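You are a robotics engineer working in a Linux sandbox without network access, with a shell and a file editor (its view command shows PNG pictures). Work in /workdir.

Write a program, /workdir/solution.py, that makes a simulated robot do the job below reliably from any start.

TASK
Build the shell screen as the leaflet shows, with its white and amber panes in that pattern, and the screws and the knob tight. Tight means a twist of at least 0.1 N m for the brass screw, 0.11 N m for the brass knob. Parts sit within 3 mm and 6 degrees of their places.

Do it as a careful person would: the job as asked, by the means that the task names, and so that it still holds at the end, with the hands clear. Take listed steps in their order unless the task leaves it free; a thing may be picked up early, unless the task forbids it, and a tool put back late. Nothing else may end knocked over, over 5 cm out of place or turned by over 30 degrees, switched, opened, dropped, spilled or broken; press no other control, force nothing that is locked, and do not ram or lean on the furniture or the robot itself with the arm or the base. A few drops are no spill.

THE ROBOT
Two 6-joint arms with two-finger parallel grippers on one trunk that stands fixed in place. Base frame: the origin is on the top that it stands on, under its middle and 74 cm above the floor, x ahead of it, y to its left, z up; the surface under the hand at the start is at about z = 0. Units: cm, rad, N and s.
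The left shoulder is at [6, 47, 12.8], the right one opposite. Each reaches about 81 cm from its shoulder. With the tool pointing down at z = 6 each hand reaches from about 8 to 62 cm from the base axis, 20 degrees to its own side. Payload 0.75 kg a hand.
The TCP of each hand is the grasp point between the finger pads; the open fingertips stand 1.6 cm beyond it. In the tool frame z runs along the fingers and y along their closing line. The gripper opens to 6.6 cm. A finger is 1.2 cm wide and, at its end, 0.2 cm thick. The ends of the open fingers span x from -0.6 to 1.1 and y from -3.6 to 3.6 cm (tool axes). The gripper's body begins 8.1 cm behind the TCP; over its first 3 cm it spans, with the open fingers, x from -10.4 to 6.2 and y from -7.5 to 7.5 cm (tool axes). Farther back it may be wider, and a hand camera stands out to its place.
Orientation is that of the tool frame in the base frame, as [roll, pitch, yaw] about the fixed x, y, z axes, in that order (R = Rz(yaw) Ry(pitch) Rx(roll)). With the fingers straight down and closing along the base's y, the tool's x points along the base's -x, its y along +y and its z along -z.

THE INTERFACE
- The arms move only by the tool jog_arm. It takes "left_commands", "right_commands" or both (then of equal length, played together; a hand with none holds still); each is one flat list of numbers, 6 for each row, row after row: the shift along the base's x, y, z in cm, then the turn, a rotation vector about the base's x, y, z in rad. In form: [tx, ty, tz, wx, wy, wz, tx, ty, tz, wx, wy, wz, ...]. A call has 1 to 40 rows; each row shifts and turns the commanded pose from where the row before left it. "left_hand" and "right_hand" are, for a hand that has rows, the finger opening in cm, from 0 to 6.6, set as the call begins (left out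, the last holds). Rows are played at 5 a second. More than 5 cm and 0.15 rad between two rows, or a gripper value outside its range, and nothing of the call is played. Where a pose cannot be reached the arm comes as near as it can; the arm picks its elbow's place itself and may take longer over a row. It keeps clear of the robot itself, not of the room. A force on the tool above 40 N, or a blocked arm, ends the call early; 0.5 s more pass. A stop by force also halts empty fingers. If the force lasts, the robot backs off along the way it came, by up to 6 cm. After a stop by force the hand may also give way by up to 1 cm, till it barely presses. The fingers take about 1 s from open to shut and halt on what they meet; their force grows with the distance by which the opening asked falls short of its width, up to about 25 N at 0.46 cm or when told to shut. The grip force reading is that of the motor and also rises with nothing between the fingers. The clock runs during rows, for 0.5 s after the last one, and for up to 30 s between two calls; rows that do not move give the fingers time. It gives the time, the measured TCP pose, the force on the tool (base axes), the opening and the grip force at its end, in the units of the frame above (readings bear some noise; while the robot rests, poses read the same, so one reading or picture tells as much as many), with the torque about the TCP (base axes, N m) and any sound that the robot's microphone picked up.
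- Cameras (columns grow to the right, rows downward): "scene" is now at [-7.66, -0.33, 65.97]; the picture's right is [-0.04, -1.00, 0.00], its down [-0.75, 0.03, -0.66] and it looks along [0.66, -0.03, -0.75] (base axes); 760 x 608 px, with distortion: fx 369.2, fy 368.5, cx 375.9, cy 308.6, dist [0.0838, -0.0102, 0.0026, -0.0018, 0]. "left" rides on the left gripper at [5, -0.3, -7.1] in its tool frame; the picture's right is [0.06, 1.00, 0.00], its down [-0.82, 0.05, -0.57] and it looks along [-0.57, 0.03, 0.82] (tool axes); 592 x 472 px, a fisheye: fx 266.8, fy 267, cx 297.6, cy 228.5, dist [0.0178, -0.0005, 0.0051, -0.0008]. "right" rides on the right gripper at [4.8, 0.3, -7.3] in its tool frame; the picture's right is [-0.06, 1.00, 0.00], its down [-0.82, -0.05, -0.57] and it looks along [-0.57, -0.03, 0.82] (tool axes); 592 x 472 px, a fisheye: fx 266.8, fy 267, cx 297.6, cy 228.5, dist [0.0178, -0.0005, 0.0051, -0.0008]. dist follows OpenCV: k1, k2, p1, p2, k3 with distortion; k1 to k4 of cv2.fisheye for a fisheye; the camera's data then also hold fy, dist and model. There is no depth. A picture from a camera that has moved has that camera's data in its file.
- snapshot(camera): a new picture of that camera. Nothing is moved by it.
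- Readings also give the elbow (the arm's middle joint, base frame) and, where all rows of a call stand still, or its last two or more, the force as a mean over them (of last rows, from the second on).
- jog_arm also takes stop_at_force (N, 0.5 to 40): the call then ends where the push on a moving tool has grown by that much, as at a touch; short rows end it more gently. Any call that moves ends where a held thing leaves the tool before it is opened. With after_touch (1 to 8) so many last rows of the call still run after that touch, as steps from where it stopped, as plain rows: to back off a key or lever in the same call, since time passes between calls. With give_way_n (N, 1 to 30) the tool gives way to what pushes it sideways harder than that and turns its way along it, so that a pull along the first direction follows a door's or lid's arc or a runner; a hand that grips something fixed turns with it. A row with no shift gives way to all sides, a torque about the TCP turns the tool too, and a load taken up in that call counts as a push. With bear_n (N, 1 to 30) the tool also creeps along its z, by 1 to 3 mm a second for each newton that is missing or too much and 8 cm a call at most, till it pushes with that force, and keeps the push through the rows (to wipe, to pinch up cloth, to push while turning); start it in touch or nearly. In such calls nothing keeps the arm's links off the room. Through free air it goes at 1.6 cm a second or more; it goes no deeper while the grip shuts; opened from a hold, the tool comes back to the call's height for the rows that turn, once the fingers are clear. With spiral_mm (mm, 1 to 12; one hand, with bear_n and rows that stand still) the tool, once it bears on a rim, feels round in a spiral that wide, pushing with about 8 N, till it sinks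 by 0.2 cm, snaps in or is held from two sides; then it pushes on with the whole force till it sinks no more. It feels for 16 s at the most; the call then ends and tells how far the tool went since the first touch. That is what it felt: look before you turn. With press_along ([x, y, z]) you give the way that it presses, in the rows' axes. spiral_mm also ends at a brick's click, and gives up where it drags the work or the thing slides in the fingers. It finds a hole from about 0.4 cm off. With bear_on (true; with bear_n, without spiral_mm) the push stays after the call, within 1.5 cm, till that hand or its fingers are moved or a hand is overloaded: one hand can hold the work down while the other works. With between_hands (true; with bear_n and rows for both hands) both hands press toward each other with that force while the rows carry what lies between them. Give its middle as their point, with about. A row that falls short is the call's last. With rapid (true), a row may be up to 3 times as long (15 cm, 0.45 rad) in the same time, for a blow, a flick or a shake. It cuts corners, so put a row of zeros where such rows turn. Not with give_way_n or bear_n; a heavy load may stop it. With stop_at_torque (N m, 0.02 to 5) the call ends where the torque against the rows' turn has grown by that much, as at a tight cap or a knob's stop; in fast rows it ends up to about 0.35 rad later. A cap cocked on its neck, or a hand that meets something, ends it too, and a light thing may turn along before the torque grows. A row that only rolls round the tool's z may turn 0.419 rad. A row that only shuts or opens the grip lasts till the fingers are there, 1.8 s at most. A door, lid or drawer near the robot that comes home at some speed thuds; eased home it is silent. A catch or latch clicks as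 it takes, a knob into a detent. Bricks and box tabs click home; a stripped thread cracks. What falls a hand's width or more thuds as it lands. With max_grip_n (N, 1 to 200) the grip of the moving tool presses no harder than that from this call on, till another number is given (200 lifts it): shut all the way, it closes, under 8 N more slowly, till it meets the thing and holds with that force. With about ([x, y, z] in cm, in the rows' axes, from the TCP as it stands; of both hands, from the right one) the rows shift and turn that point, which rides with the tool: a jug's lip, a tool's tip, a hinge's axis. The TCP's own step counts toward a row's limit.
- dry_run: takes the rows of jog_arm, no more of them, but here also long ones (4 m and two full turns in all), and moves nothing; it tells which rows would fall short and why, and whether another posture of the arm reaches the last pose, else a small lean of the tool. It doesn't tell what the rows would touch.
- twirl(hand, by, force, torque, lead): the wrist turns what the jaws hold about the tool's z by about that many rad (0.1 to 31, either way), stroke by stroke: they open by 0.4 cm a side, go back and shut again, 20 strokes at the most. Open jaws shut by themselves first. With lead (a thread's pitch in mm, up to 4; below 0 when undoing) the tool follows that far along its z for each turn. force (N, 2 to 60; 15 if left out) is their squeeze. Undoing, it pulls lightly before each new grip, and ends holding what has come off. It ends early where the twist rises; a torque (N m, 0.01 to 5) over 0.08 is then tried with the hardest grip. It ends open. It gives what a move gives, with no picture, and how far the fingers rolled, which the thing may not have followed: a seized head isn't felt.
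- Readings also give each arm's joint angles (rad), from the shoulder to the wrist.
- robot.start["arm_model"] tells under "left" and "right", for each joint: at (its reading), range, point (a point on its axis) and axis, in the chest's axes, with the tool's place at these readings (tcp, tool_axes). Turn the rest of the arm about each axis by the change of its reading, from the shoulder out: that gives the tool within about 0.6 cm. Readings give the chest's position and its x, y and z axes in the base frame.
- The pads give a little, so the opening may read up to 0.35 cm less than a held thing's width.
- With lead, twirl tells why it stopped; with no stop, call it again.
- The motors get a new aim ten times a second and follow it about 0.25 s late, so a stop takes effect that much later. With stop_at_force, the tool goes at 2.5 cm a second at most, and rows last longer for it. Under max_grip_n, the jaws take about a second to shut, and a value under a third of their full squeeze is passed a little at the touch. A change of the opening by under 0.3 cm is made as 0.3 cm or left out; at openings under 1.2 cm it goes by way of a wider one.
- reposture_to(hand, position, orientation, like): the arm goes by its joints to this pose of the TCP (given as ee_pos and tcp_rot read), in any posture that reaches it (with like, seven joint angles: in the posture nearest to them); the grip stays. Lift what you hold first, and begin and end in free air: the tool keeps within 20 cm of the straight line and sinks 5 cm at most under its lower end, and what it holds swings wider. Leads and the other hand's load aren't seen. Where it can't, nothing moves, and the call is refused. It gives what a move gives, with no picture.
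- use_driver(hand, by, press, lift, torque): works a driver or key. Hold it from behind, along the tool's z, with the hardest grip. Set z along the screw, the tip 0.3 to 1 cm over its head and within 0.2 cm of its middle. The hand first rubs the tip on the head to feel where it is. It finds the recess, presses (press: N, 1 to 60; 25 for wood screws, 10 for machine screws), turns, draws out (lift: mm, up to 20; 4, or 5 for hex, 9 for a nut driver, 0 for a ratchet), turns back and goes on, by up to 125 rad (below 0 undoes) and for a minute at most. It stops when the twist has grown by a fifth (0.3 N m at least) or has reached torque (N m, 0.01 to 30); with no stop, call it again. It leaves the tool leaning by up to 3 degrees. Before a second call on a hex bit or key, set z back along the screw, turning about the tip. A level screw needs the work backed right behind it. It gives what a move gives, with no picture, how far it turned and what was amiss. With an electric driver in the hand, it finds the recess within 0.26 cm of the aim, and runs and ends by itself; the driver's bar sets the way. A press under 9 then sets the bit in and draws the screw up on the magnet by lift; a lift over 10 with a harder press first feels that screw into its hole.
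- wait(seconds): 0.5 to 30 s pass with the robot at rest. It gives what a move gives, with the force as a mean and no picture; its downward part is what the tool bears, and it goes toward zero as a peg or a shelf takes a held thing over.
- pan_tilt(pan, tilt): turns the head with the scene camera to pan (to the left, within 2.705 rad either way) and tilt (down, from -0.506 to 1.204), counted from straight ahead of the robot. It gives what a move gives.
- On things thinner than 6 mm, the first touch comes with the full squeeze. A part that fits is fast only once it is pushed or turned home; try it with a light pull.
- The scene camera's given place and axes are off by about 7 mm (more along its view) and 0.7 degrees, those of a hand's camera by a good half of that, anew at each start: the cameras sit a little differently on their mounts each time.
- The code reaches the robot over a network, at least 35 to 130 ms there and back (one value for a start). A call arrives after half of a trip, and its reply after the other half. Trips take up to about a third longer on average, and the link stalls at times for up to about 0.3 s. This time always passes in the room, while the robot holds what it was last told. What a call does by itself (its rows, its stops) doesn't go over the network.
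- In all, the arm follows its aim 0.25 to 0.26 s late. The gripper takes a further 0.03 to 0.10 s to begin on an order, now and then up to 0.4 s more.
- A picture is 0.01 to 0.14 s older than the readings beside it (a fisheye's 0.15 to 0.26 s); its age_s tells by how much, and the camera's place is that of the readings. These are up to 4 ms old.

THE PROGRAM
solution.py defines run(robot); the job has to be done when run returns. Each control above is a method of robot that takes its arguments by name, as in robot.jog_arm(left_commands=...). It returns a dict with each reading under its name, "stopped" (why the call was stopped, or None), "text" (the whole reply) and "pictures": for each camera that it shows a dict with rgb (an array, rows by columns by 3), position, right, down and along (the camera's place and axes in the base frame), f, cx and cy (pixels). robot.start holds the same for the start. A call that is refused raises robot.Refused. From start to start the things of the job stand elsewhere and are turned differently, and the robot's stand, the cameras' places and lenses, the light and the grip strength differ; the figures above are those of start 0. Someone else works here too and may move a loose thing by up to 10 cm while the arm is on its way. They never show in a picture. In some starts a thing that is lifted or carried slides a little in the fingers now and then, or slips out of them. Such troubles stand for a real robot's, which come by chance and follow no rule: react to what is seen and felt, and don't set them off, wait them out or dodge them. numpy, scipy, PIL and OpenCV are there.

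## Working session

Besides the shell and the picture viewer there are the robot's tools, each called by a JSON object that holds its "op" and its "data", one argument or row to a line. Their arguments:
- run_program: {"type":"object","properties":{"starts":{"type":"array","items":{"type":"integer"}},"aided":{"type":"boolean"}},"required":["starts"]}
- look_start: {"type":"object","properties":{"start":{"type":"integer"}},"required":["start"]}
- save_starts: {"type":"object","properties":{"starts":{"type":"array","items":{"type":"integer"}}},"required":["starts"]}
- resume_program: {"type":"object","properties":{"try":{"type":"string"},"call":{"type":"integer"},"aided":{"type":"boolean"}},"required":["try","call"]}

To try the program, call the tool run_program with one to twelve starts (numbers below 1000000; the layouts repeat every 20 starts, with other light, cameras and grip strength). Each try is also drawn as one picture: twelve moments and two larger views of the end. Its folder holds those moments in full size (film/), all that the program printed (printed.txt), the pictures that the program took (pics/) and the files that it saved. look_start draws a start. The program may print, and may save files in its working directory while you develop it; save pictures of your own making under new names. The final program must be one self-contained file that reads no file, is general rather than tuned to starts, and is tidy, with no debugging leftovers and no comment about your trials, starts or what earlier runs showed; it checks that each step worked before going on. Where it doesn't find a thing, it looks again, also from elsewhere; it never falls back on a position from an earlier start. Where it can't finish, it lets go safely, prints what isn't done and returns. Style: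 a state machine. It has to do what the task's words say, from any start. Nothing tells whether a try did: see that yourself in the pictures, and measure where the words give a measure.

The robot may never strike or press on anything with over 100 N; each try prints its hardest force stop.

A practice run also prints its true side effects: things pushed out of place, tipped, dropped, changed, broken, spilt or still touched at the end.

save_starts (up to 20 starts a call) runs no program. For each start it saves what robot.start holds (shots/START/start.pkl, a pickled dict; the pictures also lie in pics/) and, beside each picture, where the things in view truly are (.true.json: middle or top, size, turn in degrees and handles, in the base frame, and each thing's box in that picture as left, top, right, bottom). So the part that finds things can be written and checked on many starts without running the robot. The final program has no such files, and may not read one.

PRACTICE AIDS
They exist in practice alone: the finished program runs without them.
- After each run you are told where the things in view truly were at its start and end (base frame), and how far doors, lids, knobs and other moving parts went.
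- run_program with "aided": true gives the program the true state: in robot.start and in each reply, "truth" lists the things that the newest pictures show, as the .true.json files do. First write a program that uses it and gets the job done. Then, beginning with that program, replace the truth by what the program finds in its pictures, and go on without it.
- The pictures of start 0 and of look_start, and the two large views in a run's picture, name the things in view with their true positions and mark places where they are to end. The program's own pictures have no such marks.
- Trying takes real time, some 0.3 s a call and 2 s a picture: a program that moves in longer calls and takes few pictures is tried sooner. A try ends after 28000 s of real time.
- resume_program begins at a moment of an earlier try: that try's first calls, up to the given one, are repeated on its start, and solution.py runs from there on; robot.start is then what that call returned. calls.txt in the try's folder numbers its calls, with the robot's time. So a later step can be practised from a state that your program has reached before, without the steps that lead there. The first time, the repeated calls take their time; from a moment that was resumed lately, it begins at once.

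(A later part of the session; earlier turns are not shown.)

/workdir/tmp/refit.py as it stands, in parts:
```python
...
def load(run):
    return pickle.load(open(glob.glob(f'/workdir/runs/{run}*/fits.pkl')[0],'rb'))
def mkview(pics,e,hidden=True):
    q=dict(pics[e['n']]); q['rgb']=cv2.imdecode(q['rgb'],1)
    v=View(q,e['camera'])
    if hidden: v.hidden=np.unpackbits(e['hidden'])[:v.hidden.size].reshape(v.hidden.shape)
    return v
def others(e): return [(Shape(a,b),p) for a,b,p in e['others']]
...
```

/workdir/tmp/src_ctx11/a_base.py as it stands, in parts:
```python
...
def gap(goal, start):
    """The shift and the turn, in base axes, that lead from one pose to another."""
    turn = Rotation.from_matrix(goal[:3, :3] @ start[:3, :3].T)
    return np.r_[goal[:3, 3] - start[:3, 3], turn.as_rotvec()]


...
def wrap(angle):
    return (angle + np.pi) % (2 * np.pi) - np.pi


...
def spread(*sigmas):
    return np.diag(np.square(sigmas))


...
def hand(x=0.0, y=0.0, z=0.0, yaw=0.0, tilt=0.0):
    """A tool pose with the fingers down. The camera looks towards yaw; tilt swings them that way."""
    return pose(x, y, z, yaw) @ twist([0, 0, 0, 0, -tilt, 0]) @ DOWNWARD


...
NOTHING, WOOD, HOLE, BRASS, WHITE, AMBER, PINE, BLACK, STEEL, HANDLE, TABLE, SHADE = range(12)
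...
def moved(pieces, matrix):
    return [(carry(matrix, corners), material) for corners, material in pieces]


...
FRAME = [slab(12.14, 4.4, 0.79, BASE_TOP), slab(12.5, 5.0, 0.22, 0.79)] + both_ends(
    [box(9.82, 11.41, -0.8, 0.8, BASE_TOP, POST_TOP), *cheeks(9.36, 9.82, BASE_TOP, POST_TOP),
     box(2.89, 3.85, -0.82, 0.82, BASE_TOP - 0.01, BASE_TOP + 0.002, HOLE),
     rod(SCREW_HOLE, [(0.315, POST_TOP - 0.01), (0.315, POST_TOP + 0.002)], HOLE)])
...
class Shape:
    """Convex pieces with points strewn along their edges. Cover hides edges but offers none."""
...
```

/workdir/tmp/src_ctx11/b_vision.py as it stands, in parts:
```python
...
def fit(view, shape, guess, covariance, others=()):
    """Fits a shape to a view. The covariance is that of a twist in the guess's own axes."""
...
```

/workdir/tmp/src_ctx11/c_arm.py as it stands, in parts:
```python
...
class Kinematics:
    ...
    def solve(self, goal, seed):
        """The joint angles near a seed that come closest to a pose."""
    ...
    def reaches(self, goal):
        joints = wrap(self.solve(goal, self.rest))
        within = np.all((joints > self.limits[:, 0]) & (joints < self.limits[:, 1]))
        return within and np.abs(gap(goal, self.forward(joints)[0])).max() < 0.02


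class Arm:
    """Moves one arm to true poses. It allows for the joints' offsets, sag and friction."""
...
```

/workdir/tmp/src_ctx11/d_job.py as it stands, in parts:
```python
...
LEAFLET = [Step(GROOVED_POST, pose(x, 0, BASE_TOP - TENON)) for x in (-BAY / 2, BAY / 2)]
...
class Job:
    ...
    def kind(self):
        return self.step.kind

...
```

```bash
cd /workdir; python3 tmp/fv.py 035_start3 676 683 690 694 700 703 -c 3 -z 1.3 -g 1.5 --crop 100,60,492,472; for s in 1 7; do echo START $s; awk '/GRASP step 14/,/CARRY step 14/' runs/035_start$s/printed.txt | grep -E "find_held|grip|GRASP" | cut -c1-160; done
```

```text
START 1
== #641 t=1325 GRASP step 14 screwdriver frame (22.87,-3.42,0.00|0.0,0.0,-18.1)
   #649 grip (0,) w 3.24 force 33.1
   #651 find_held held (-6.97,0.42,-1.06|-3.5,-82.1,179.7) []
   #653 find_held held (-6.97,0.42,-1.06|-6.0,-81.8,-177.8) []
   #655 grip (0, 12) w 3.28 force 14.0
   #658 find_held held (-5.54,0.30,-4.04|-3.1,-54.8,-179.6) []
   #660 find_held held (-3.19,0.43,-6.02|-2.5,-29.6,178.6) []
   #662 find_held held (-0.16,0.41,-6.74|-2.4,-1.8,178.1) []
   #663 grip (0,) w 3.13 force 31.6
   #665 find_held held (-0.16,0.43,-6.75|-2.1,-1.8,178.2) []
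START 7
== #653 t=1402 GRASP step 14 screwdriver frame (22.96,-3.40,0.01|-0.1,-0.1,-18.7)
   #663 grip (0,) w 3.23 force 32.9
   #665 find_held held (-7.00,-0.18,-1.05|-9.5,-82.0,-169.7) []
   #667 find_held held (-7.04,-0.17,-0.97|-6.9,-82.4,-172.3) []
   #669 grip (0, 12) w 3.23 force 13.8
   #672 find_held held (-5.52,0.25,-3.90|-1.3,-55.7,178.6) []
   #674 find_held held (-3.66,0.33,-5.66|-1.4,-34.2,178.0) []
   #676 find_held held (-1.02,0.48,-6.66|-3.1,-10.5,-177.9) []
   #678 find_held held (-0.17,0.56,-6.64|-3.4,-2.2,-177.1) []
   #680 find_held held (-0.08,0.56,-6.65|-3.4,-1.5,-177.0) []
   #681 grip (0,) w 3.12 force 32.2
   #683 find_held held (-0.08,0.58,-6.71|-3.4,-1.7,-176.5) []
```

View /workdir/tmp/a.png

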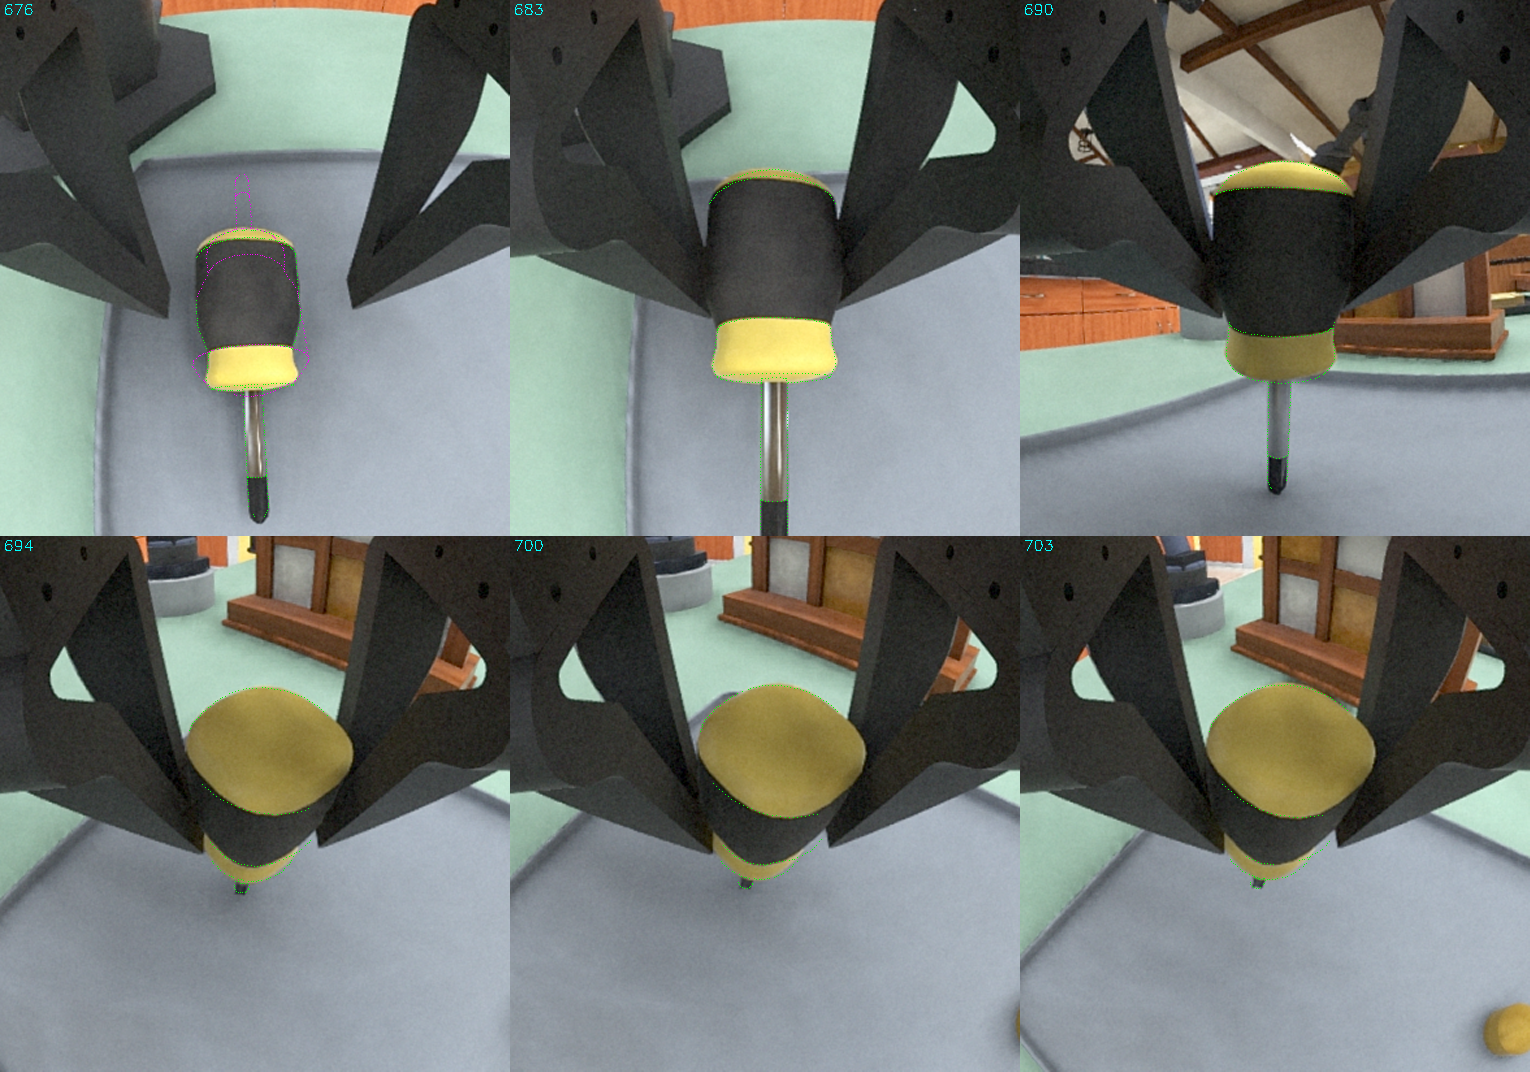

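```bash
cd /workdir; cat tmp/refit.py | head -30; cat > tmp/t20.py <<'EOF'
import pickle,numpy as np,glob
exec(open('/workdir/src/a_base.py').read()+open('/workdir/src/b_vision.py').read()+open('/workdir/src/c_arm.py').read()+open('/workdir/src/d_job.py').read())
for s in (0,3,7,12):
    st=pickle.load(open(f'/workdir/shots/{s}/start.pkl','rb'))
    class R: start=st
    arm=Arm(R,'right')
    print(s, arm.chain.limits.round(2).tolist())
    for x,y in ((12.6,0.05),(13,-0.5),(12.6,1.5),(33,-5.8),(33.4,-5.9),(33.4,-4.3),(33.4,-2)):
        zs=[z for z in np.arange(20,34,0.1) if arm.chain.reaches(hand(x,y,z,2.9))]
        print((x,y), round(max(zs),1) if zs else None, wrap(arm.chain.solve(hand(x,y,26,2.9),arm.chain.rest)).round(2))
EOF
python3 tmp/t20.py; for s in 1 7; do echo START $s; awk '/CARRY step 14/,/STOW step/' runs/035_start$s/printed.txt | grep -E "==|aim|drive|roll|dip|right ->" | cut -c1-200; done
```

```text
"""offline refit helpers"""
import sys,pickle,glob,cv2,numpy as np
sys.path.insert(0,'/workdir')
src='\n'.join(open('/workdir/src/'+f).read() for f in ['a_base.py','b_vision.py','c_arm.py','d_job.py'])
exec(src,globals())
np.set_printoptions(precision=2,suppress=True,linewidth=200)
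def D(d): return f"[{d[0]:.2f} {d[1]:.2f} {d[2]:.2f}|{np.degrees(d[3]):.1f} {np.degrees(d[4]):.1f} {np.degrees(d[5]):.1f}]"
def load(run):
    return pickle.load(open(glob.glob(f'/workdir/runs/{run}*/fits.pkl')[0],'rb'))
def mkview(pics,e,hidden=True):
    q=dict(pics[e['n']]); q['rgb']=cv2.imdecode(q['rgb'],1)
    v=View(q,e['camera'])
    if hidden: v.hidden=np.unpackbits(e['hidden'])[:v.hidden.size].reshape(v.hidden.shape)
    return v
def others(e): return [(Shape(a,b),p) for a,b,p in e['others']]
def draw(v,sets,centre,half=40,z=6,g=1.3,mask=True):
    im=np.clip(v.rgb,0,255); im=(255*(im/255)**(1/g))
    if mask: im=im*np.where(v.hidden[...,None],[1,.7,.7],1)+v.hidden[...,None]*np.array([40,0,0])
    im=np.clip(im,0,255).astype(np.uint8)
    x0,y0=np.round(centre).astype(int)-half
    im=cv2.warpAffine(im,np.array([[z,0,-(x0-.5)*z-.5],[0,z,-(y0-.5)*z-.5]],float),(2*half*z,2*half*z),flags=cv2.INTER_CUBIC)
    for pts,c in sets:
        for x,y in ((pts-[x0,y0]+.5)*z-.5).round().astype(int): cv2.circle(im,(int(x),int(y)),1,c,-1)
    return np.ascontiguousarray(im[::-1,::-1] if v.fisheye else im)
def save(ims,c=3):
    H=max(i.shape[0] for i in ims);W=max(i.shape[1] for i in ims);c=min(c,len(ims))
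    M=np.zeros((H*((len(ims)+c-1)//c),W*c,3),np.uint8)
    for i,im in enumerate(ims): M[i//c*H:i//c*H+im.shape[0],i%c*W:i%c*W+im.shape[1]]=im
    cv2.imwrite('/workdir/tmp/a.png',M[...,::-1])
0 [[-2.97, 2.97], [-1.74, 1.14], [0.33, 3.03], [-2.97, 2.97], [-1.75, 2.12], [-2.97, 2.97]]
(12.6, 0.05) 29.7 [ 1.43  0.47  0.79 -0.    1.88 -1.47]
(13, -0.5) 30.2 [ 1.42  0.45  0.83 -0.    1.86 -1.48]
(12.6, 1.5) 28.2 [ 1.44  0.56  0.63 -0.    1.95 -1.47]
(33, -5.8) 27.8 [ 0.99  0.59  0.59 -0.    1.96 -1.91]
(33.4, -5.9) 27.6 [ 0.98  0.6   0.57 -0.    1.97 -1.92]
(33.4, -4.3) 25.6 [ 1.    0.81  0.17 -0.    2.16 -1.9 ]
(33.4, -2) 22.4 [ 1.02  0.73  0.37 -0.    2.04 -1.88]
3 [[-2.97, 2.97], [-1.74, 1.14], [0.33, 3.03], [-2.97, 2.97], [-1.75, 2.12], [-2.97, 2.97]]
(12.6, 0.05) 29.8 [ 1.43  0.47  0.79 -0.    1.88 -1.47]
(13, -0.5) 30.3 [ 1.42  0.44  0.83 -0.    1.86 -1.48]
(12.6, 1.5) 28.2 [ 1.44  0.56  0.64 -0.    1.94 -1.47]
(33, -5.8) 27.8 [ 0.99  0.58  0.6  -0.    1.96 -1.91]
(33.4, -5.9) 27.7 [ 0.98  0.59  0.58 -0.    1.97 -1.92]
(33.4, -4.3) 25.7 [ 1.    0.8   0.2  -0.    2.15 -1.9 ]
(33.4, -2) 22.5 [ 1.02  0.68  0.46 -0.    2.   -1.88]
7 [[-2.97, 2.97], [-1.74, 1.14], [0.33, 3.03], [-2.97, 2.97], [-1.75, 2.12], [-2.97, 2.97]]
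(12.6, 0.05) 29.7 [ 1.43  0.47  0.79 -0.    1.88 -1.47]
(13, -0.5) 30.2 [ 1.42  0.45  0.83 -0.    1.86 -1.48]
(12.6, 1.5) 28.2 [ 1.44  0.56  0.63 -0.    1.95 -1.46]
(33, -5.8) 27.8 [ 0.99  0.58  0.6  -0.    1.96 -1.91]
(33.4, -5.9) 27.6 [ 0.98  0.6   0.58 -0.    1.97 -1.92]
(33.4, -4.3) 25.7 [ 1.    0.79  0.21 -0.    2.14 -1.9 ]
(33.4, -2) 22.4 [ 1.02  0.71  0.4  -0.    2.03 -1.88]
12 [[-2.97, 2.97], [-1.74, 1.14], [0.33, 3.03], [-2.97, 2.97], [-1.75, 2.12], [-2.97, 2.97]]
(12.6, 0.05) 29.8 [ 1.43  0.47  0.79 -0.    1.88 -1.47]
(13, -0.5) 30.3 [ 1.42  0.44  0.83 -0.    1.86 -1.48]
(12.6, 1.5) 28.2 [ 1.44  0.56  0.64 -0.    1.94 -1.47]
(33, -5.8) 27.8 [ 0.99  0.58  0.6  -0.    1.96 -1.91]
(33.4, -5.9) 27.6 [ 0.98  0.59  0.58 -0.    1.97 -1.92]
(33.4, -4.3) 25.7 [ 1.    0.79  0.21 -0.    2.14 -1.9 ]
(33.4, -2) 22.4 [ 1.02  0.7   0.43 -0.    2.02 -1.88]
START 1
== #665 t=1373 CARRY step 14 screwdriver frame (22.87,-3.42,0.00|0.0,0.0,-18.1)
   #667 right -> (12.80,0.31,26.66|-0.0,-0.0,161.9) err [-0.15 -0.09 0.37|0.5 0.0 -0.3] F [-0.2, -0.8, -1.1] w 3.13 
== #669 t=1384 TIGHTEN step 14 screwdriver frame (22.93,-3.46,0.00|0.0,0.0,-18.3)
   #670 right -> (12.82,0.44,25.29|-0.0,-0.0,161.7) err [-0.03 -0.08 -0.13|-0.1 0.2 -0.2] F [-1.1, -5.1, -6.1] w 3.13 
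   #675 aim [0 0] calls 6 foot 0.03 0.10 0.60 rot [  2.31  -4.73 178.14] held [0.22 0.56 6.45] [([33.2, -6.8, 17.2], 48.0, 0), ([13.2, 0.0, 17.2], 50.0, 0)]
   #676 dip 1.60 (12.84,0.47,24.62|0.8,0.1,161.5) F [-0.9, -3.4, 4.6]
   #677 roll (2.85, 0.12) {'stop_at_torque': 0.16} -> True at -0.13 Tz -0.035 (13.45,0.29,24.50|0.3,0.4,89.5) w 3.1 
   #677 drive True foot 0.10 -0.17 -0.25 rot [ -0.51  -4.53 106.18] held [0.22 0.56 6.45] [([33.2, -6.8, 17.2], 48.0, 0), ([13.2, 0.0, 17.2], 38.0, 0)]
   #678 dip 0.75 (13.46,0.34,24.50|0.4,0.6,89.9) F [-0.1, -0.7, 6.3]
   #679 roll (2.85, 0.12) {'stop_at_torque': 0.16} -> True at -0.04 Tz -0.060 (13.43,0.31,24.50|0.4,0.6,84.2) w 3.1 
   #679 drive True foot 0.17 -0.20 -0.25 rot [ -0.55  -4.73 100.87] held [0.22 0.56 6.45] [([33.2, -6.8, 17.2], 48.0, 0), ([13.2, 0.0, 17.2], 29.0, 0)]
   #680 dip -1.00 (13.43,0.16,25.03|0.2,0.0,84.6) F [1.1, 8.0, 2.3]
== #680 t=1404 CARRY step 15 screwdriver frame (22.93,-3.47,0.01|0.0,0.0,-18.3)
   #682 right -> (32.96,-6.19,26.35|-0.0,-0.0,161.7) err [0.21 0.02 -0.25|-0.1 -0.1 0.3] F [10.1, 14.4, 7.0] w 3.1 
== #684 t=1412 TIGHTEN step 15 screwdriver frame (22.97,-3.41,0.01|0.0,0.0,-18.2)
   #685 right -> (32.66,-6.10,25.14|-0.0,-0.0,161.8) err [0.07 -0.02 0.01|0.3 -0.3 0.4] F [2.8, 4.7, 1.1] w 3.1 
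   #690 aim [0 0] calls 6 foot 0.04 0.12 0.66 rot [  4.58  -2.68 179.35] held [0.56 0.4  6.37] [([33.2, -6.8, 17.2], 48.0, 0), ([13.2, 0.0, 17.2], 29.0, 0)]
   #691 dip 1.66 (32.72,-6.07,24.57|0.9,-0.1,162.3) F [1.1, 1.5, 3.6]
   #692 roll (2.85, 0.12) {'stop_at_torque': 0.16} -> True at 1.05 Tz -0.031 (33.82,-7.04,24.43|-0.8,0.2,-4.2) w 3.06 
   #692 drive True foot -0.21 -0.07 -0.25 rot [-0.63 -3.16 13.  ] held [0.56 0.4  6.37] [([33.2, -6.8, 17.2], 34.0, 0), ([13.2, 0.0, 17.2], 29.0, 0)]
   #693 dip 0.75 (33.86,-6.95,24.31|-0.7,0.2,-3.7) F [-0.3, -0.6, 5.2]
   #694 roll (2.85, 0.12) {'stop_at_torque': 0.16} -> True at 1.12 Tz -0.021 (33.85,-7.02,24.43|-0.8,0.1,-7.8) w 3.06 
   #694 drive True foot -0.25 -0.14 -0.25 rot [-0.73 -3.08  9.39] held [0.56 0.4  6.37] [([33.2, -6.8, 17.2], 27.0, 0), ([13.2, 0.0, 17.2], 29.0, 0)]
   #695 dip -1.00 (33.86,-7.08,24.64|-0.3,-0.2,-7.5) F [8.9, 13.3, 7.3]
== #695 t=1436 STOW step 16 screwdriver frame (22.97,-3.40,0.01|0.0,0.0,-18.1)
START 7
== #683 t=1470 CARRY step 14 screwdriver frame (22.96,-3.40,0.01|-0.1,-0.1,-18.7)
   #685 right -> (13.04,0.62,26.60|0.1,0.1,161.3) err [-0.20 0.01 0.20|0.4 0.2 -0.3] F [-1.1, -8.1, -6.9] w 2.93 
== #687 t=1481 TIGHTEN step 14 screwdriver frame (23.15,-3.48,0.01|-0.1,-0.1,-19.1)
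   #688 right -> (12.95,0.21,24.63|0.1,0.1,160.9) err [0.18 0.11 -0.43|-0.3 0.0 -0.2] F [2.0, 17.5, 6.8] w 2.93 
   #698 aim [0 0] calls 11 foot 0.03 0.01 0.47 rot [  -3.42   -0.5  -171.63] held [0.28 0.08 5.86] [([33.6, -7.1, 17.2], 51.0, 0), ([13.6, -0.1, 17.2], 66.0, 0)]
   #699 dip 1.47 (12.97,0.23,23.99|1.2,0.4,160.8) F [-0.9, -16.2, -8.5]
   #700 roll (2.85, 0.12) {'stop_at_torque': 0.16} -> True at 1.39 Tz -0.018 (13.50,0.10,23.91|-0.8,-0.2,-1.1) w 2.93 
   #700 drive True foot -0.04 -0.13 -0.27 rot [ 1.33 -2.05 26.24] held [0.28 0.08 5.86] [([33.5, -7.0, 17.2], 51.0, 0), ([13.6, -0.1, 17.2], 37.0, 0)]
   #701 dip 0.73 (13.51,0.10,23.91|-0.9,-0.2,-1.0) F [-2.3, -6.6, 3.1]
   #702 roll (2.85, 0.12) {'stop_at_torque': 0.16} -> True at 1.47 Tz -0.019 (13.51,0.09,23.91|-0.9,-0.2,-6.0) w 2.93 
   #702 drive True foot -0.04 -0.14 -0.27 rot [ 1.29 -2.12 21.36] held [0.28 0.08 5.86] [([33.5, -7.1, 17.2], 51.0, 0), ([13.6, -0.1, 17.2], 30.0, 0)]
   #703 dip -1.00 (13.49,-0.05,24.42|-0.3,-0.2,-6.0) F [-0.1, -3.7, -4.7]
== #703 t=1515 CARRY step 15 screwdriver frame (23.17,-3.51,0.01|-0.1,-0.1,-19.1)
   #705 right -> (32.91,-6.74,25.79|0.1,0.1,160.9) err [0.13 -0.16 0.01|0.2 -0.0 0.3] F [-0.5, -2.1, -3.6] w 2.85 
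== #707 t=1526 TIGHTEN step 15 screwdriver frame (23.10,-3.47,0.01|-0.1,-0.1,-19.1)
   #708 right -> (32.91,-6.80,24.44|0.1,0.1,160.9) err [0.09 0.00 0.09|0.4 -0.4 0.1] F [2.4, 4.0, 0.4] w 2.85 
   #715 aim [0 0] calls 8 foot -0.00 0.06 0.60 rot [  -5.05   -1.65 -170.46] held [ 0.19 -0.01  5.62] [([33.5, -7.1, 17.2], 51.0, 0), ([13.6, -0.1, 17.2], 30.0, 0)]
   #716 dip 1.60 (32.91,-6.65,23.60|1.1,-0.1,161.2) F [-2.0, -1.9, -1.2]
   #717 roll (2.85, 0.12) {'stop_at_torque': 0.16} -> False at 2.84 Tz 0.051 (33.27,-6.79,23.76|0.2,-0.6,-109.3) w 2.85 
   #717 drive False foot -0.15 -0.30 -0.17 rot [ -1.23  -2.87 -80.99] held [ 0.19 -0.01  5.62] [([33.5, -7.1, 17.2], 51.0, 0), ([13.6, -0.1, 17.2], 30.0, 0)]
   #718 dip -1.00 (33.08,-7.08,24.58|0.5,0.4,-109.8) F [3.7, 5.5, 2.0]
   #720 right -> (32.89,-6.84,24.43|0.1,0.1,160.9) err [0.09 -0.00 -0.07|0.2 0.2 0.0] F [6.5, 11.2, 6.0] w 2.85 
   #727 aim [0 0] calls 9 foot -0.01 0.04 0.38 rot [  -4.73   -1.99 -169.76] held [ 0.19 -0.    5.61] [([33.5, -7.1, 17.2], 51.0, 0), ([13.6, -0.1, 17.2], 30.0, 0)]
   #728 dip 1.38 (32.97,-6.74,23.65|0.8,-0.2,161.0) F [-5.1, -6.5, -5.7]
   #729 roll (2.85, 0.12) {'stop_at_torque': 0.16} -> False at 2.84 Tz 0.019 (33.10,-7.02,23.65|0.4,-0.6,-109.5) w 2.85 
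   #729 drive False foot -0.11 -0.01 -0.27 rot [ -1.47  -2.55 -80.33] held [ 0.19 -0.    5.61] [([33.6, -7.0, 17.2], 51.0, 0), ([13.6, -0.1, 17.2], 30.0, 0)]
   #730 dip -1.00 (32.97,-7.22,25.24|1.1,1.5,-109.6) F [3.8, 6.4, 1.5]
   #732 right -> (32.80,-6.78,24.42|0.1,0.1,160.9) err [-0.16 -0.01 -0.26|-0.3 0.6 0.0] F [-1.4, -1.3, -2.3] w 2.81 
   #737 aim [0.1 0. ] calls 7 foot 0.09 0.13 0.70 rot [   3.31   -1.83 -167.34] held [-0.02  0.01  5.18] [([33.6, -7.0, 17.2], 51.0, 0), ([13.6, -0.1, 17.2], 30.0, 0)]
   #738 dip 1.70 (33.21,-6.84,23.46|1.1,-0.6,160.6) F [-9.6, -14.2, -10.4]
   #739 roll (2.85, 0.12) {'stop_at_torque': 0.16} -> True at -0.62 Tz -0.018 (33.21,-6.85,23.31|1.0,0.8,88.5) w 2.81 
   #739 drive True foot -0.03 0.01 -0.17 rot [ -0.9    1.1  120.58] held [-0.02  0.01  5.18] [([33.6, -7.1, 17.2], 36.0, 0), ([13.6, -0.1, 17.2], 30.0, 0)]
   #740 dip 0.83 (33.24,-6.82,23.30|1.0,0.8,88.8) F [-2.0, -5.2, 4.8]
   #741 roll (2.85, 0.12) {'stop_at_torque': 0.16} -> True at -0.52 Tz -0.006 (33.22,-6.84,23.30|1.0,1.0,82.9) w 2.81 
   #741 drive True foot -0.03 0.00 -0.18 rot [ -0.75   0.89 114.98] held [-0.02  0.01  5.18] [([33.6, -7.0, 17.2], 28.0, 0), ([13.6, -0.1, 17.2], 30.0, 0)]
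   #742 dip -1.00 (33.20,-6.93,23.80|0.8,0.3,83.1) F [9.0, 12.6, 6.4]
== #742 t=1616 STOW step 16 screwdriver frame (23.09,-3.47,0.01|-0.1,-0.1,-19.0)
```

```bash
cd /workdir; grep -n "fell short" runs/035_start3/printed.txt | head -3; n=$(grep -n "fell short" runs/035_start3/printed.txt | head -1 | cut -d: -f1); sed -n "$((n-12)),\$p" runs/035_start3/printed.txt | cut -c1-330 | head -70
```

```text
1351:TIGHTEN: the right arm fell short
1357:RECOVER: the right arm fell short
1362:RECOVER: the right arm fell short
   #954 find_held held (-5.38,0.11,-3.27|-12.0,-54.7,-166.4) []
   #954 sight_both foot -0.08 -0.24 2.02 rot [ -80.87    5.77 -153.22] held [5.38 0.11 3.27] [([32.7, -5.4, 17.2], 55.0, 0), ([12.2, -0.7, 17.2], 53.0, 0)]
== #954 t=2065 TIGHTEN step 15 screwdriver frame (22.39,-2.87,-0.01|0.1,0.0,-12.3)
   #955 right -> (27.51,-3.89,22.06|-0.1,-0.0,167.7) err [0.17 0.05 0.21|0.3 0.1 0.2] F [-2.0, -4.7, -5.6] w 3.05 
   #959 fit 34 score 0.89 at (22.36,-2.86,-0.03|0.0,0.1,-12.3) moved [-0.03 0.00 -0.02|-0.0 0.1 0.0] sd [0.02 0.01 0.03|0.0 0.1 0.1]
   #960 fit 34 score 0.85 at (22.38,-2.87,-0.03|0.1,0.1,-12.3) moved [-0.02 -0.00 -0.02|0.0 -0.0 -0.0] sd [0.02 0.02 0.02|0.1 0.1 0.1]
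   #959 fit DRIVER score 0.63 at (32.53,-4.90,19.01|-11.4,-54.3,2.1) moved [-0.04 0.10 0.11|1.0 0.4 0.3] sd [0.04 0.01 0.00|0.2 0.3 0.9]
   #960 fit DRIVER score 0.38 at (32.61,-5.08,18.99|-12.3,-54.7,1.3) moved [0.03 -0.17 -0.10|-1.5 -0.3 -0.6] sd [0.13 0.13 0.04|1.2 1.2 1.3]
   #960 find_held held (-5.26,0.01,-3.25|-11.3,-54.2,-166.0) []
   #960 sight_both foot 0.27 -0.20 0.72 rot [ -79.87    5.42 -152.69] held [5.26 0.01 3.25] [([32.7, -5.4, 17.2], 55.0, 0), ([12.2, -0.7, 17.2], 53.0, 0)]
   #962 aim [0 0] calls 8 foot 0.05 0.08 0.71 rot [ -79.19    5.8  -153.01] held [5.26 0.01 3.25] [([32.7, -5.4, 17.2], 55.0, 0), ([12.2, -0.7, 17.2], 53.0, 0)]
   #963 dip 1.71 (27.68,-3.81,21.01|1.4,-0.6,168.0) F [-1.2, -1.0, -0.7]
TIGHTEN: the right arm fell short
== #964 t=2082 RECOVER step 15 screwdriver frame (22.40,-2.88,-0.01|0.1,0.1,-12.3)
   #965 grip (6.6,) w 6.61 force 0.2
   #966 left -> (22.00,31.00,26.00|0.0,-0.0,-34.4) err [0.23 -0.01 0.00|-0.2 -0.5 0.5] F [1.0, -0.8, 0.5] w 6.61 
   #967 grip (0,) w 3.05 force 31.1
   #968 right -> (15.00,-20.00,23.15|-0.0,-0.0,0.0) err [15.69 20.20 -2.41|0.4 1.7 104.3] F [-1.3, -2.3, 0.2] w 3.05 
RECOVER: the right arm fell short
== #968 t=2091 RECOVER step 15 screwdriver frame (22.40,-2.88,-0.01|0.1,0.1,-12.3)
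   #969 grip (6.6,) w 6.61 force 0.1
   #970 grip (0,) w 3.05 force 31.1
   #971 right -> (15.00,-20.00,23.15|-0.0,-0.0,0.0) err [15.73 20.24 -2.46|0.4 1.7 104.1] F [-0.1, -0.2, 0.8] w 3.05 
RECOVER: the right arm fell short
== #971 t=2096 RECOVER step 15 screwdriver frame (22.40,-2.88,-0.01|0.1,0.1,-12.3)
   #972 grip (6.6,) w 6.61 force 0.0
   #973 grip (0,) w 3.05 force 31.7
   #974 right -> (15.00,-20.00,23.15|-0.0,-0.0,0.0) err [15.74 20.25 -2.60|0.3 1.8 104.2] F [-0.7, -0.4, 0.2] w 3.05 
RECOVER: the right arm fell short
== #974 t=2101 RECOVER step 15 screwdriver frame (22.40,-2.88,-0.01|0.1,0.1,-12.3)
   #975 grip (6.6,) w 6.61 force 0.0
   #976 grip (0,) w 3.05 force 31.7
   #977 right -> (15.00,-20.00,23.15|-0.0,-0.0,0.0) err [15.73 20.30 -2.69|0.3 1.9 104.0] F [-0.5, -0.5, 2.3] w 3.05 
RECOVER: the right arm fell short
== #977 t=2106 RECOVER step 15 screwdriver frame (22.40,-2.88,-0.01|0.1,0.1,-12.3)
   #978 grip (6.6,) w 6.61 force 0.1
   #979 grip (0,) w 3.05 force 31.3
   #980 right -> (15.00,-20.00,23.15|-0.0,-0.0,0.0) err [15.70 20.34 -2.76|0.4 2.0 103.9] F [-0.8, 0.1, 2.5] w 3.05 
RECOVER: the right arm fell short
== #980 t=2110 GIVE_UP step 15 screwdriver frame (22.40,-2.88,-0.01|0.1,0.1,-12.3)
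Not done: tighten a screw with the screwdriver, put back the screwdriver, fit the knob
   #981 right -> (27.83,-36.81,6.55|0.0,-0.0,174.8) err [2.87 37.16 13.83|-1.8 0.4 -70.9] F [-0.5, 1.1, 0.8] w 3.05 
GIVE_UP: the right arm fell short
== #981 t=2112 FINISH step 15 screwdriver frame (22.40,-2.88,-0.01|0.1,0.1,-12.3)
   #982 grip (6.6,) w 6.61 force 0.1
   #983 jog_arm   heard: thud
   #983 grip (4.55,) w 4.54 force 0.0
   #984 right -> (22.00,-31.00,26.00|0.0,-0.0,34.4) err [9.13 31.96 -5.80|0.6 -0.1 69.3] F [-0.6, -1.6, 1.1] w 4.54 
FINISH: the right arm fell short
calls 984 real 3047
```

```bash
cd /workdir; cat > tmp/t21.py <<'EOF'
exec(open('/workdir/tmp/refit.py').read())
import re,sys
run=sys.argv[1]
pics,log=load(run)
txt=open(f'/workdir/runs/{run}/printed.txt').read()
cov=spread(0.1, 0.05, 0.4, 0.01, 0.02, 0.01)
checks=[(int(a),int(b)) for a,b in re.findall(r'== #(\d+) t=\d+ CHECK step (\d+)',txt)]
out=[]
for n,k in checks:
    e=next((e for e in log if e['n']>n and np.allclose(e['cov'],cov)),None)
    if e is None: continue
    v=mkview(pics,e); frame=e['others'][0][2]
    f=fit(v,Shape(LEAFLET[k].kind.pieces),e['guess'],cov,others(e))
    s=f"{k}:{f.score:.2f}/{gap(f.pose,e['guess'])[2]:+.2f}"
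    if k<13:
        built=[p for st in LEAFLET[:k+1] for p in moved(st.kind.pieces,st.seat)]
        scr=Shape(FRAME+[p for p in built if p[1]==WOOD],[p for p in built if p[1]!=WOOD])
        g=frame@LEAFLET[k+1].seat
        f=fit(v,Shape(LEAFLET[k+1].kind.pieces),g,cov,[(scr,frame)])
        s+=f"(next {f.score:.2f})"
    out.append(s)
print(run,' '.join(out))
EOF
for r in 035_start1 035_start3 035_start5 035_start7 034_start9 034_start8; do python3 tmp/t21.py $r & done; wait; nproc; free -g
```

```text
035_start3 0:0.92/-0.01(next 0.19) 1:0.84/+0.42(next 0.00) 1:0.86/+0.29(next 0.00) 2:0.79/+0.04(next 0.46) 3:0.84/-0.00(next 0.14) 4:0.82/+0.03(next 0.00) 5:0.84/+0.03(next 0.49) 6:0.85/+0.01(next 0.53) 7:0.85/+0.04(next 0.00) 8:0.77/+0.12(next 0.12) 9:0.69/+0.05(next 0.36) 10:0.94/+0.01(next 0.20) 11:0.88/+0.04(next 0.00) 12:0.96/+0.01(next 0.21) 13:0.97/-0.06
035_start5 0:0.98/-0.05(next 0.14) 1:0.90/-0.01(next 0.00) 2:0.73/-0.02(next 0.22) 3:0.91/-0.04(next 0.17) 4:0.78/+0.02(next 0.00) 5:0.86/-0.01(next 0.32) 6:0.87/-0.01(next 0.33) 7:0.91/+0.01(next 0.00) 8:0.88/+0.07(next 0.25) 9:0.77/+0.02(next 0.24) 10:0.88/-0.00(next 0.19) 11:0.90/-0.00(next 0.00) 12:0.84/-0.06(next 0.19) 13:0.44/-0.31
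034_start8 0:0.92/-0.03(next 0.15) 1:0.89/-0.04(next 0.15) 2:0.81/+0.02(next 0.41) 3:0.83/-0.00(next 0.10) 4:0.77/+0.02(next 0.00) 5:0.83/+0.07(next 0.40) 6:0.91/+0.03(next 0.60) 7:0.81/+0.01(next 0.00) 8:0.79/+0.11(next 0.32) 9:0.80/+0.04(next 0.23) 10:0.92/+0.04(next 0.15) 11:0.90/+0.01(next 0.00)
035_start7 0:0.85/+0.03(next 0.10) 1:0.79/-0.07(next 0.10) 2:0.61/-0.03(next 0.43) 3:0.89/-0.01(next 0.27) 4:0.80/-0.01(next 0.00) 5:0.76/-0.01(next 0.25) 6:0.60/-0.45(next 0.45) 6:0.64/+0.03(next 0.48) 7:0.67/+0.05(next 0.00) 8:0.80/+0.10(next 0.22) 9:0.66/+0.04(next 0.34) 10:0.89/+0.03(next 0.19) 11:0.86/-0.00(next 0.00) 12:0.71/-0.02(next 0.27) 13:0.88/-0.06
035_start1 0:0.92/-0.02(next 0.15) 1:0.89/+0.02(next 0.11) 2:0.76/+0.01(next 0.38) 3:0.84/-0.02(next 0.25) 4:0.79/-0.01(next 0.00) 5:0.81/+0.04(next 0.46) 6:0.87/-0.00(next 0.51) 7:0.83/+0.03(next 0.00) 8:0.87/+0.04(next 0.34) 9:0.90/+0.03(next 0.14) 10:0.92/+0.00(next 0.17) 11:0.89/-0.01(next 0.00) 12:0.65/-0.06(next 0.17) 13:0.80/-0.17 17:0.96/-0.03
2
               total        used        free      shared  buff/cache   available
Mem:               3           0           2           0           0           3
Swap:              0           0           0Traceback (most recent call last):
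  File "/workdir/tmp/t21.py", line 4, in <module>
    pics,log=load(run)
             ~~~~^^^^^
  File "<string>", line 9, in load
IndexError: list index out of range
```

```bash
cd /workdir; awk '/CHECK step 13/,/FIND step 13/' runs/035_start5/printed.txt | cut -c1-200 | head; awk '/CHECK step 13/,/PARK step 14/' runs/035_start1/printed.txt | cut -c1-200 | head -5; python3 tmp/fv.py 035_start5 621 --both -c 2 -z 3 --crop 180,130,420,370
```

```text
== #619 t=1282 CHECK step 13 screw frame (23.06,-3.28,-0.00|-0.1,0.0,-13.5)
   #620 right -> (33.47,-5.73,22.76|-0.1,0.0,-13.5) err [0.04 0.07 -0.04|0.2 -0.3 0.7] F [5.8, 9.0, 5.0] w 2.59 
   #621 fit 34 score 0.88 at (23.17,-3.34,0.02|-0.1,0.1,-14.1) moved [0.13 -0.04 0.02|-0.0 0.0 -0.6] sd [0.03 0.01 0.03|0.0 0.1 0.1]
   #621 fit SCREW score 0.44 at (33.51,-5.85,15.95|-0.1,0.3,-14.0) moved [0.03 -0.00 -0.31|-0.0 0.2 -0.0] sd [0.08 0.03 0.20|0.5 1.1 0.6]
CHECK: the screw is not in its seat
== #621 t=1285 RECOVER step 13 screw frame (23.20,-3.30,-0.00|-0.1,0.0,-14.0)
   #622 grip (6.6,) w 6.58 force 0.0
   #623 grip (4.09,) w 4.09 force 0.1
   #624 right -> (22.00,-31.00,26.00|0.0,-0.0,34.4) err [-0.12 -0.01 0.07|0.3 -0.8 0.3] F [-0.5, -1.7, -1.9] w 4.09 
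== #625 t=1294 PARK step 13 screw frame (23.33,-3.46,-0.00|-0.0,0.0,-14.3)
== #635 t=1307 CHECK step 13 screw frame (22.69,-3.14,0.00|0.0,0.0,-17.4)
   #636 right -> (32.89,-6.35,22.77|0.0,0.0,-17.4) err [0.11 0.06 -0.58|-0.7 0.0 0.4] F [3.8, 4.4, 1.1] w 2.59 
   #637 fit 34 score 0.87 at (22.90,-3.36,-0.00|0.1,0.1,-18.1) moved [0.26 -0.15 -0.01|0.1 0.0 -0.7] sd [0.03 0.02 0.03|0.0 0.1 0.1]
   #637 fit SCREW score 0.80 at (32.92,-6.69,16.09|-0.1,-0.0,-18.1) moved [-0.02 0.02 -0.17|-0.1 -0.1 0.0] sd [0.08 0.03 0.17|0.5 1.1 0.6]
   #638 right -> (22.00,-31.00,26.00|0.0,-0.0,34.4) err [-0.04 0.07 0.16|0.4 -0.5 0.1] F [1.6, 2.2, 0.8] w 2.59 
```

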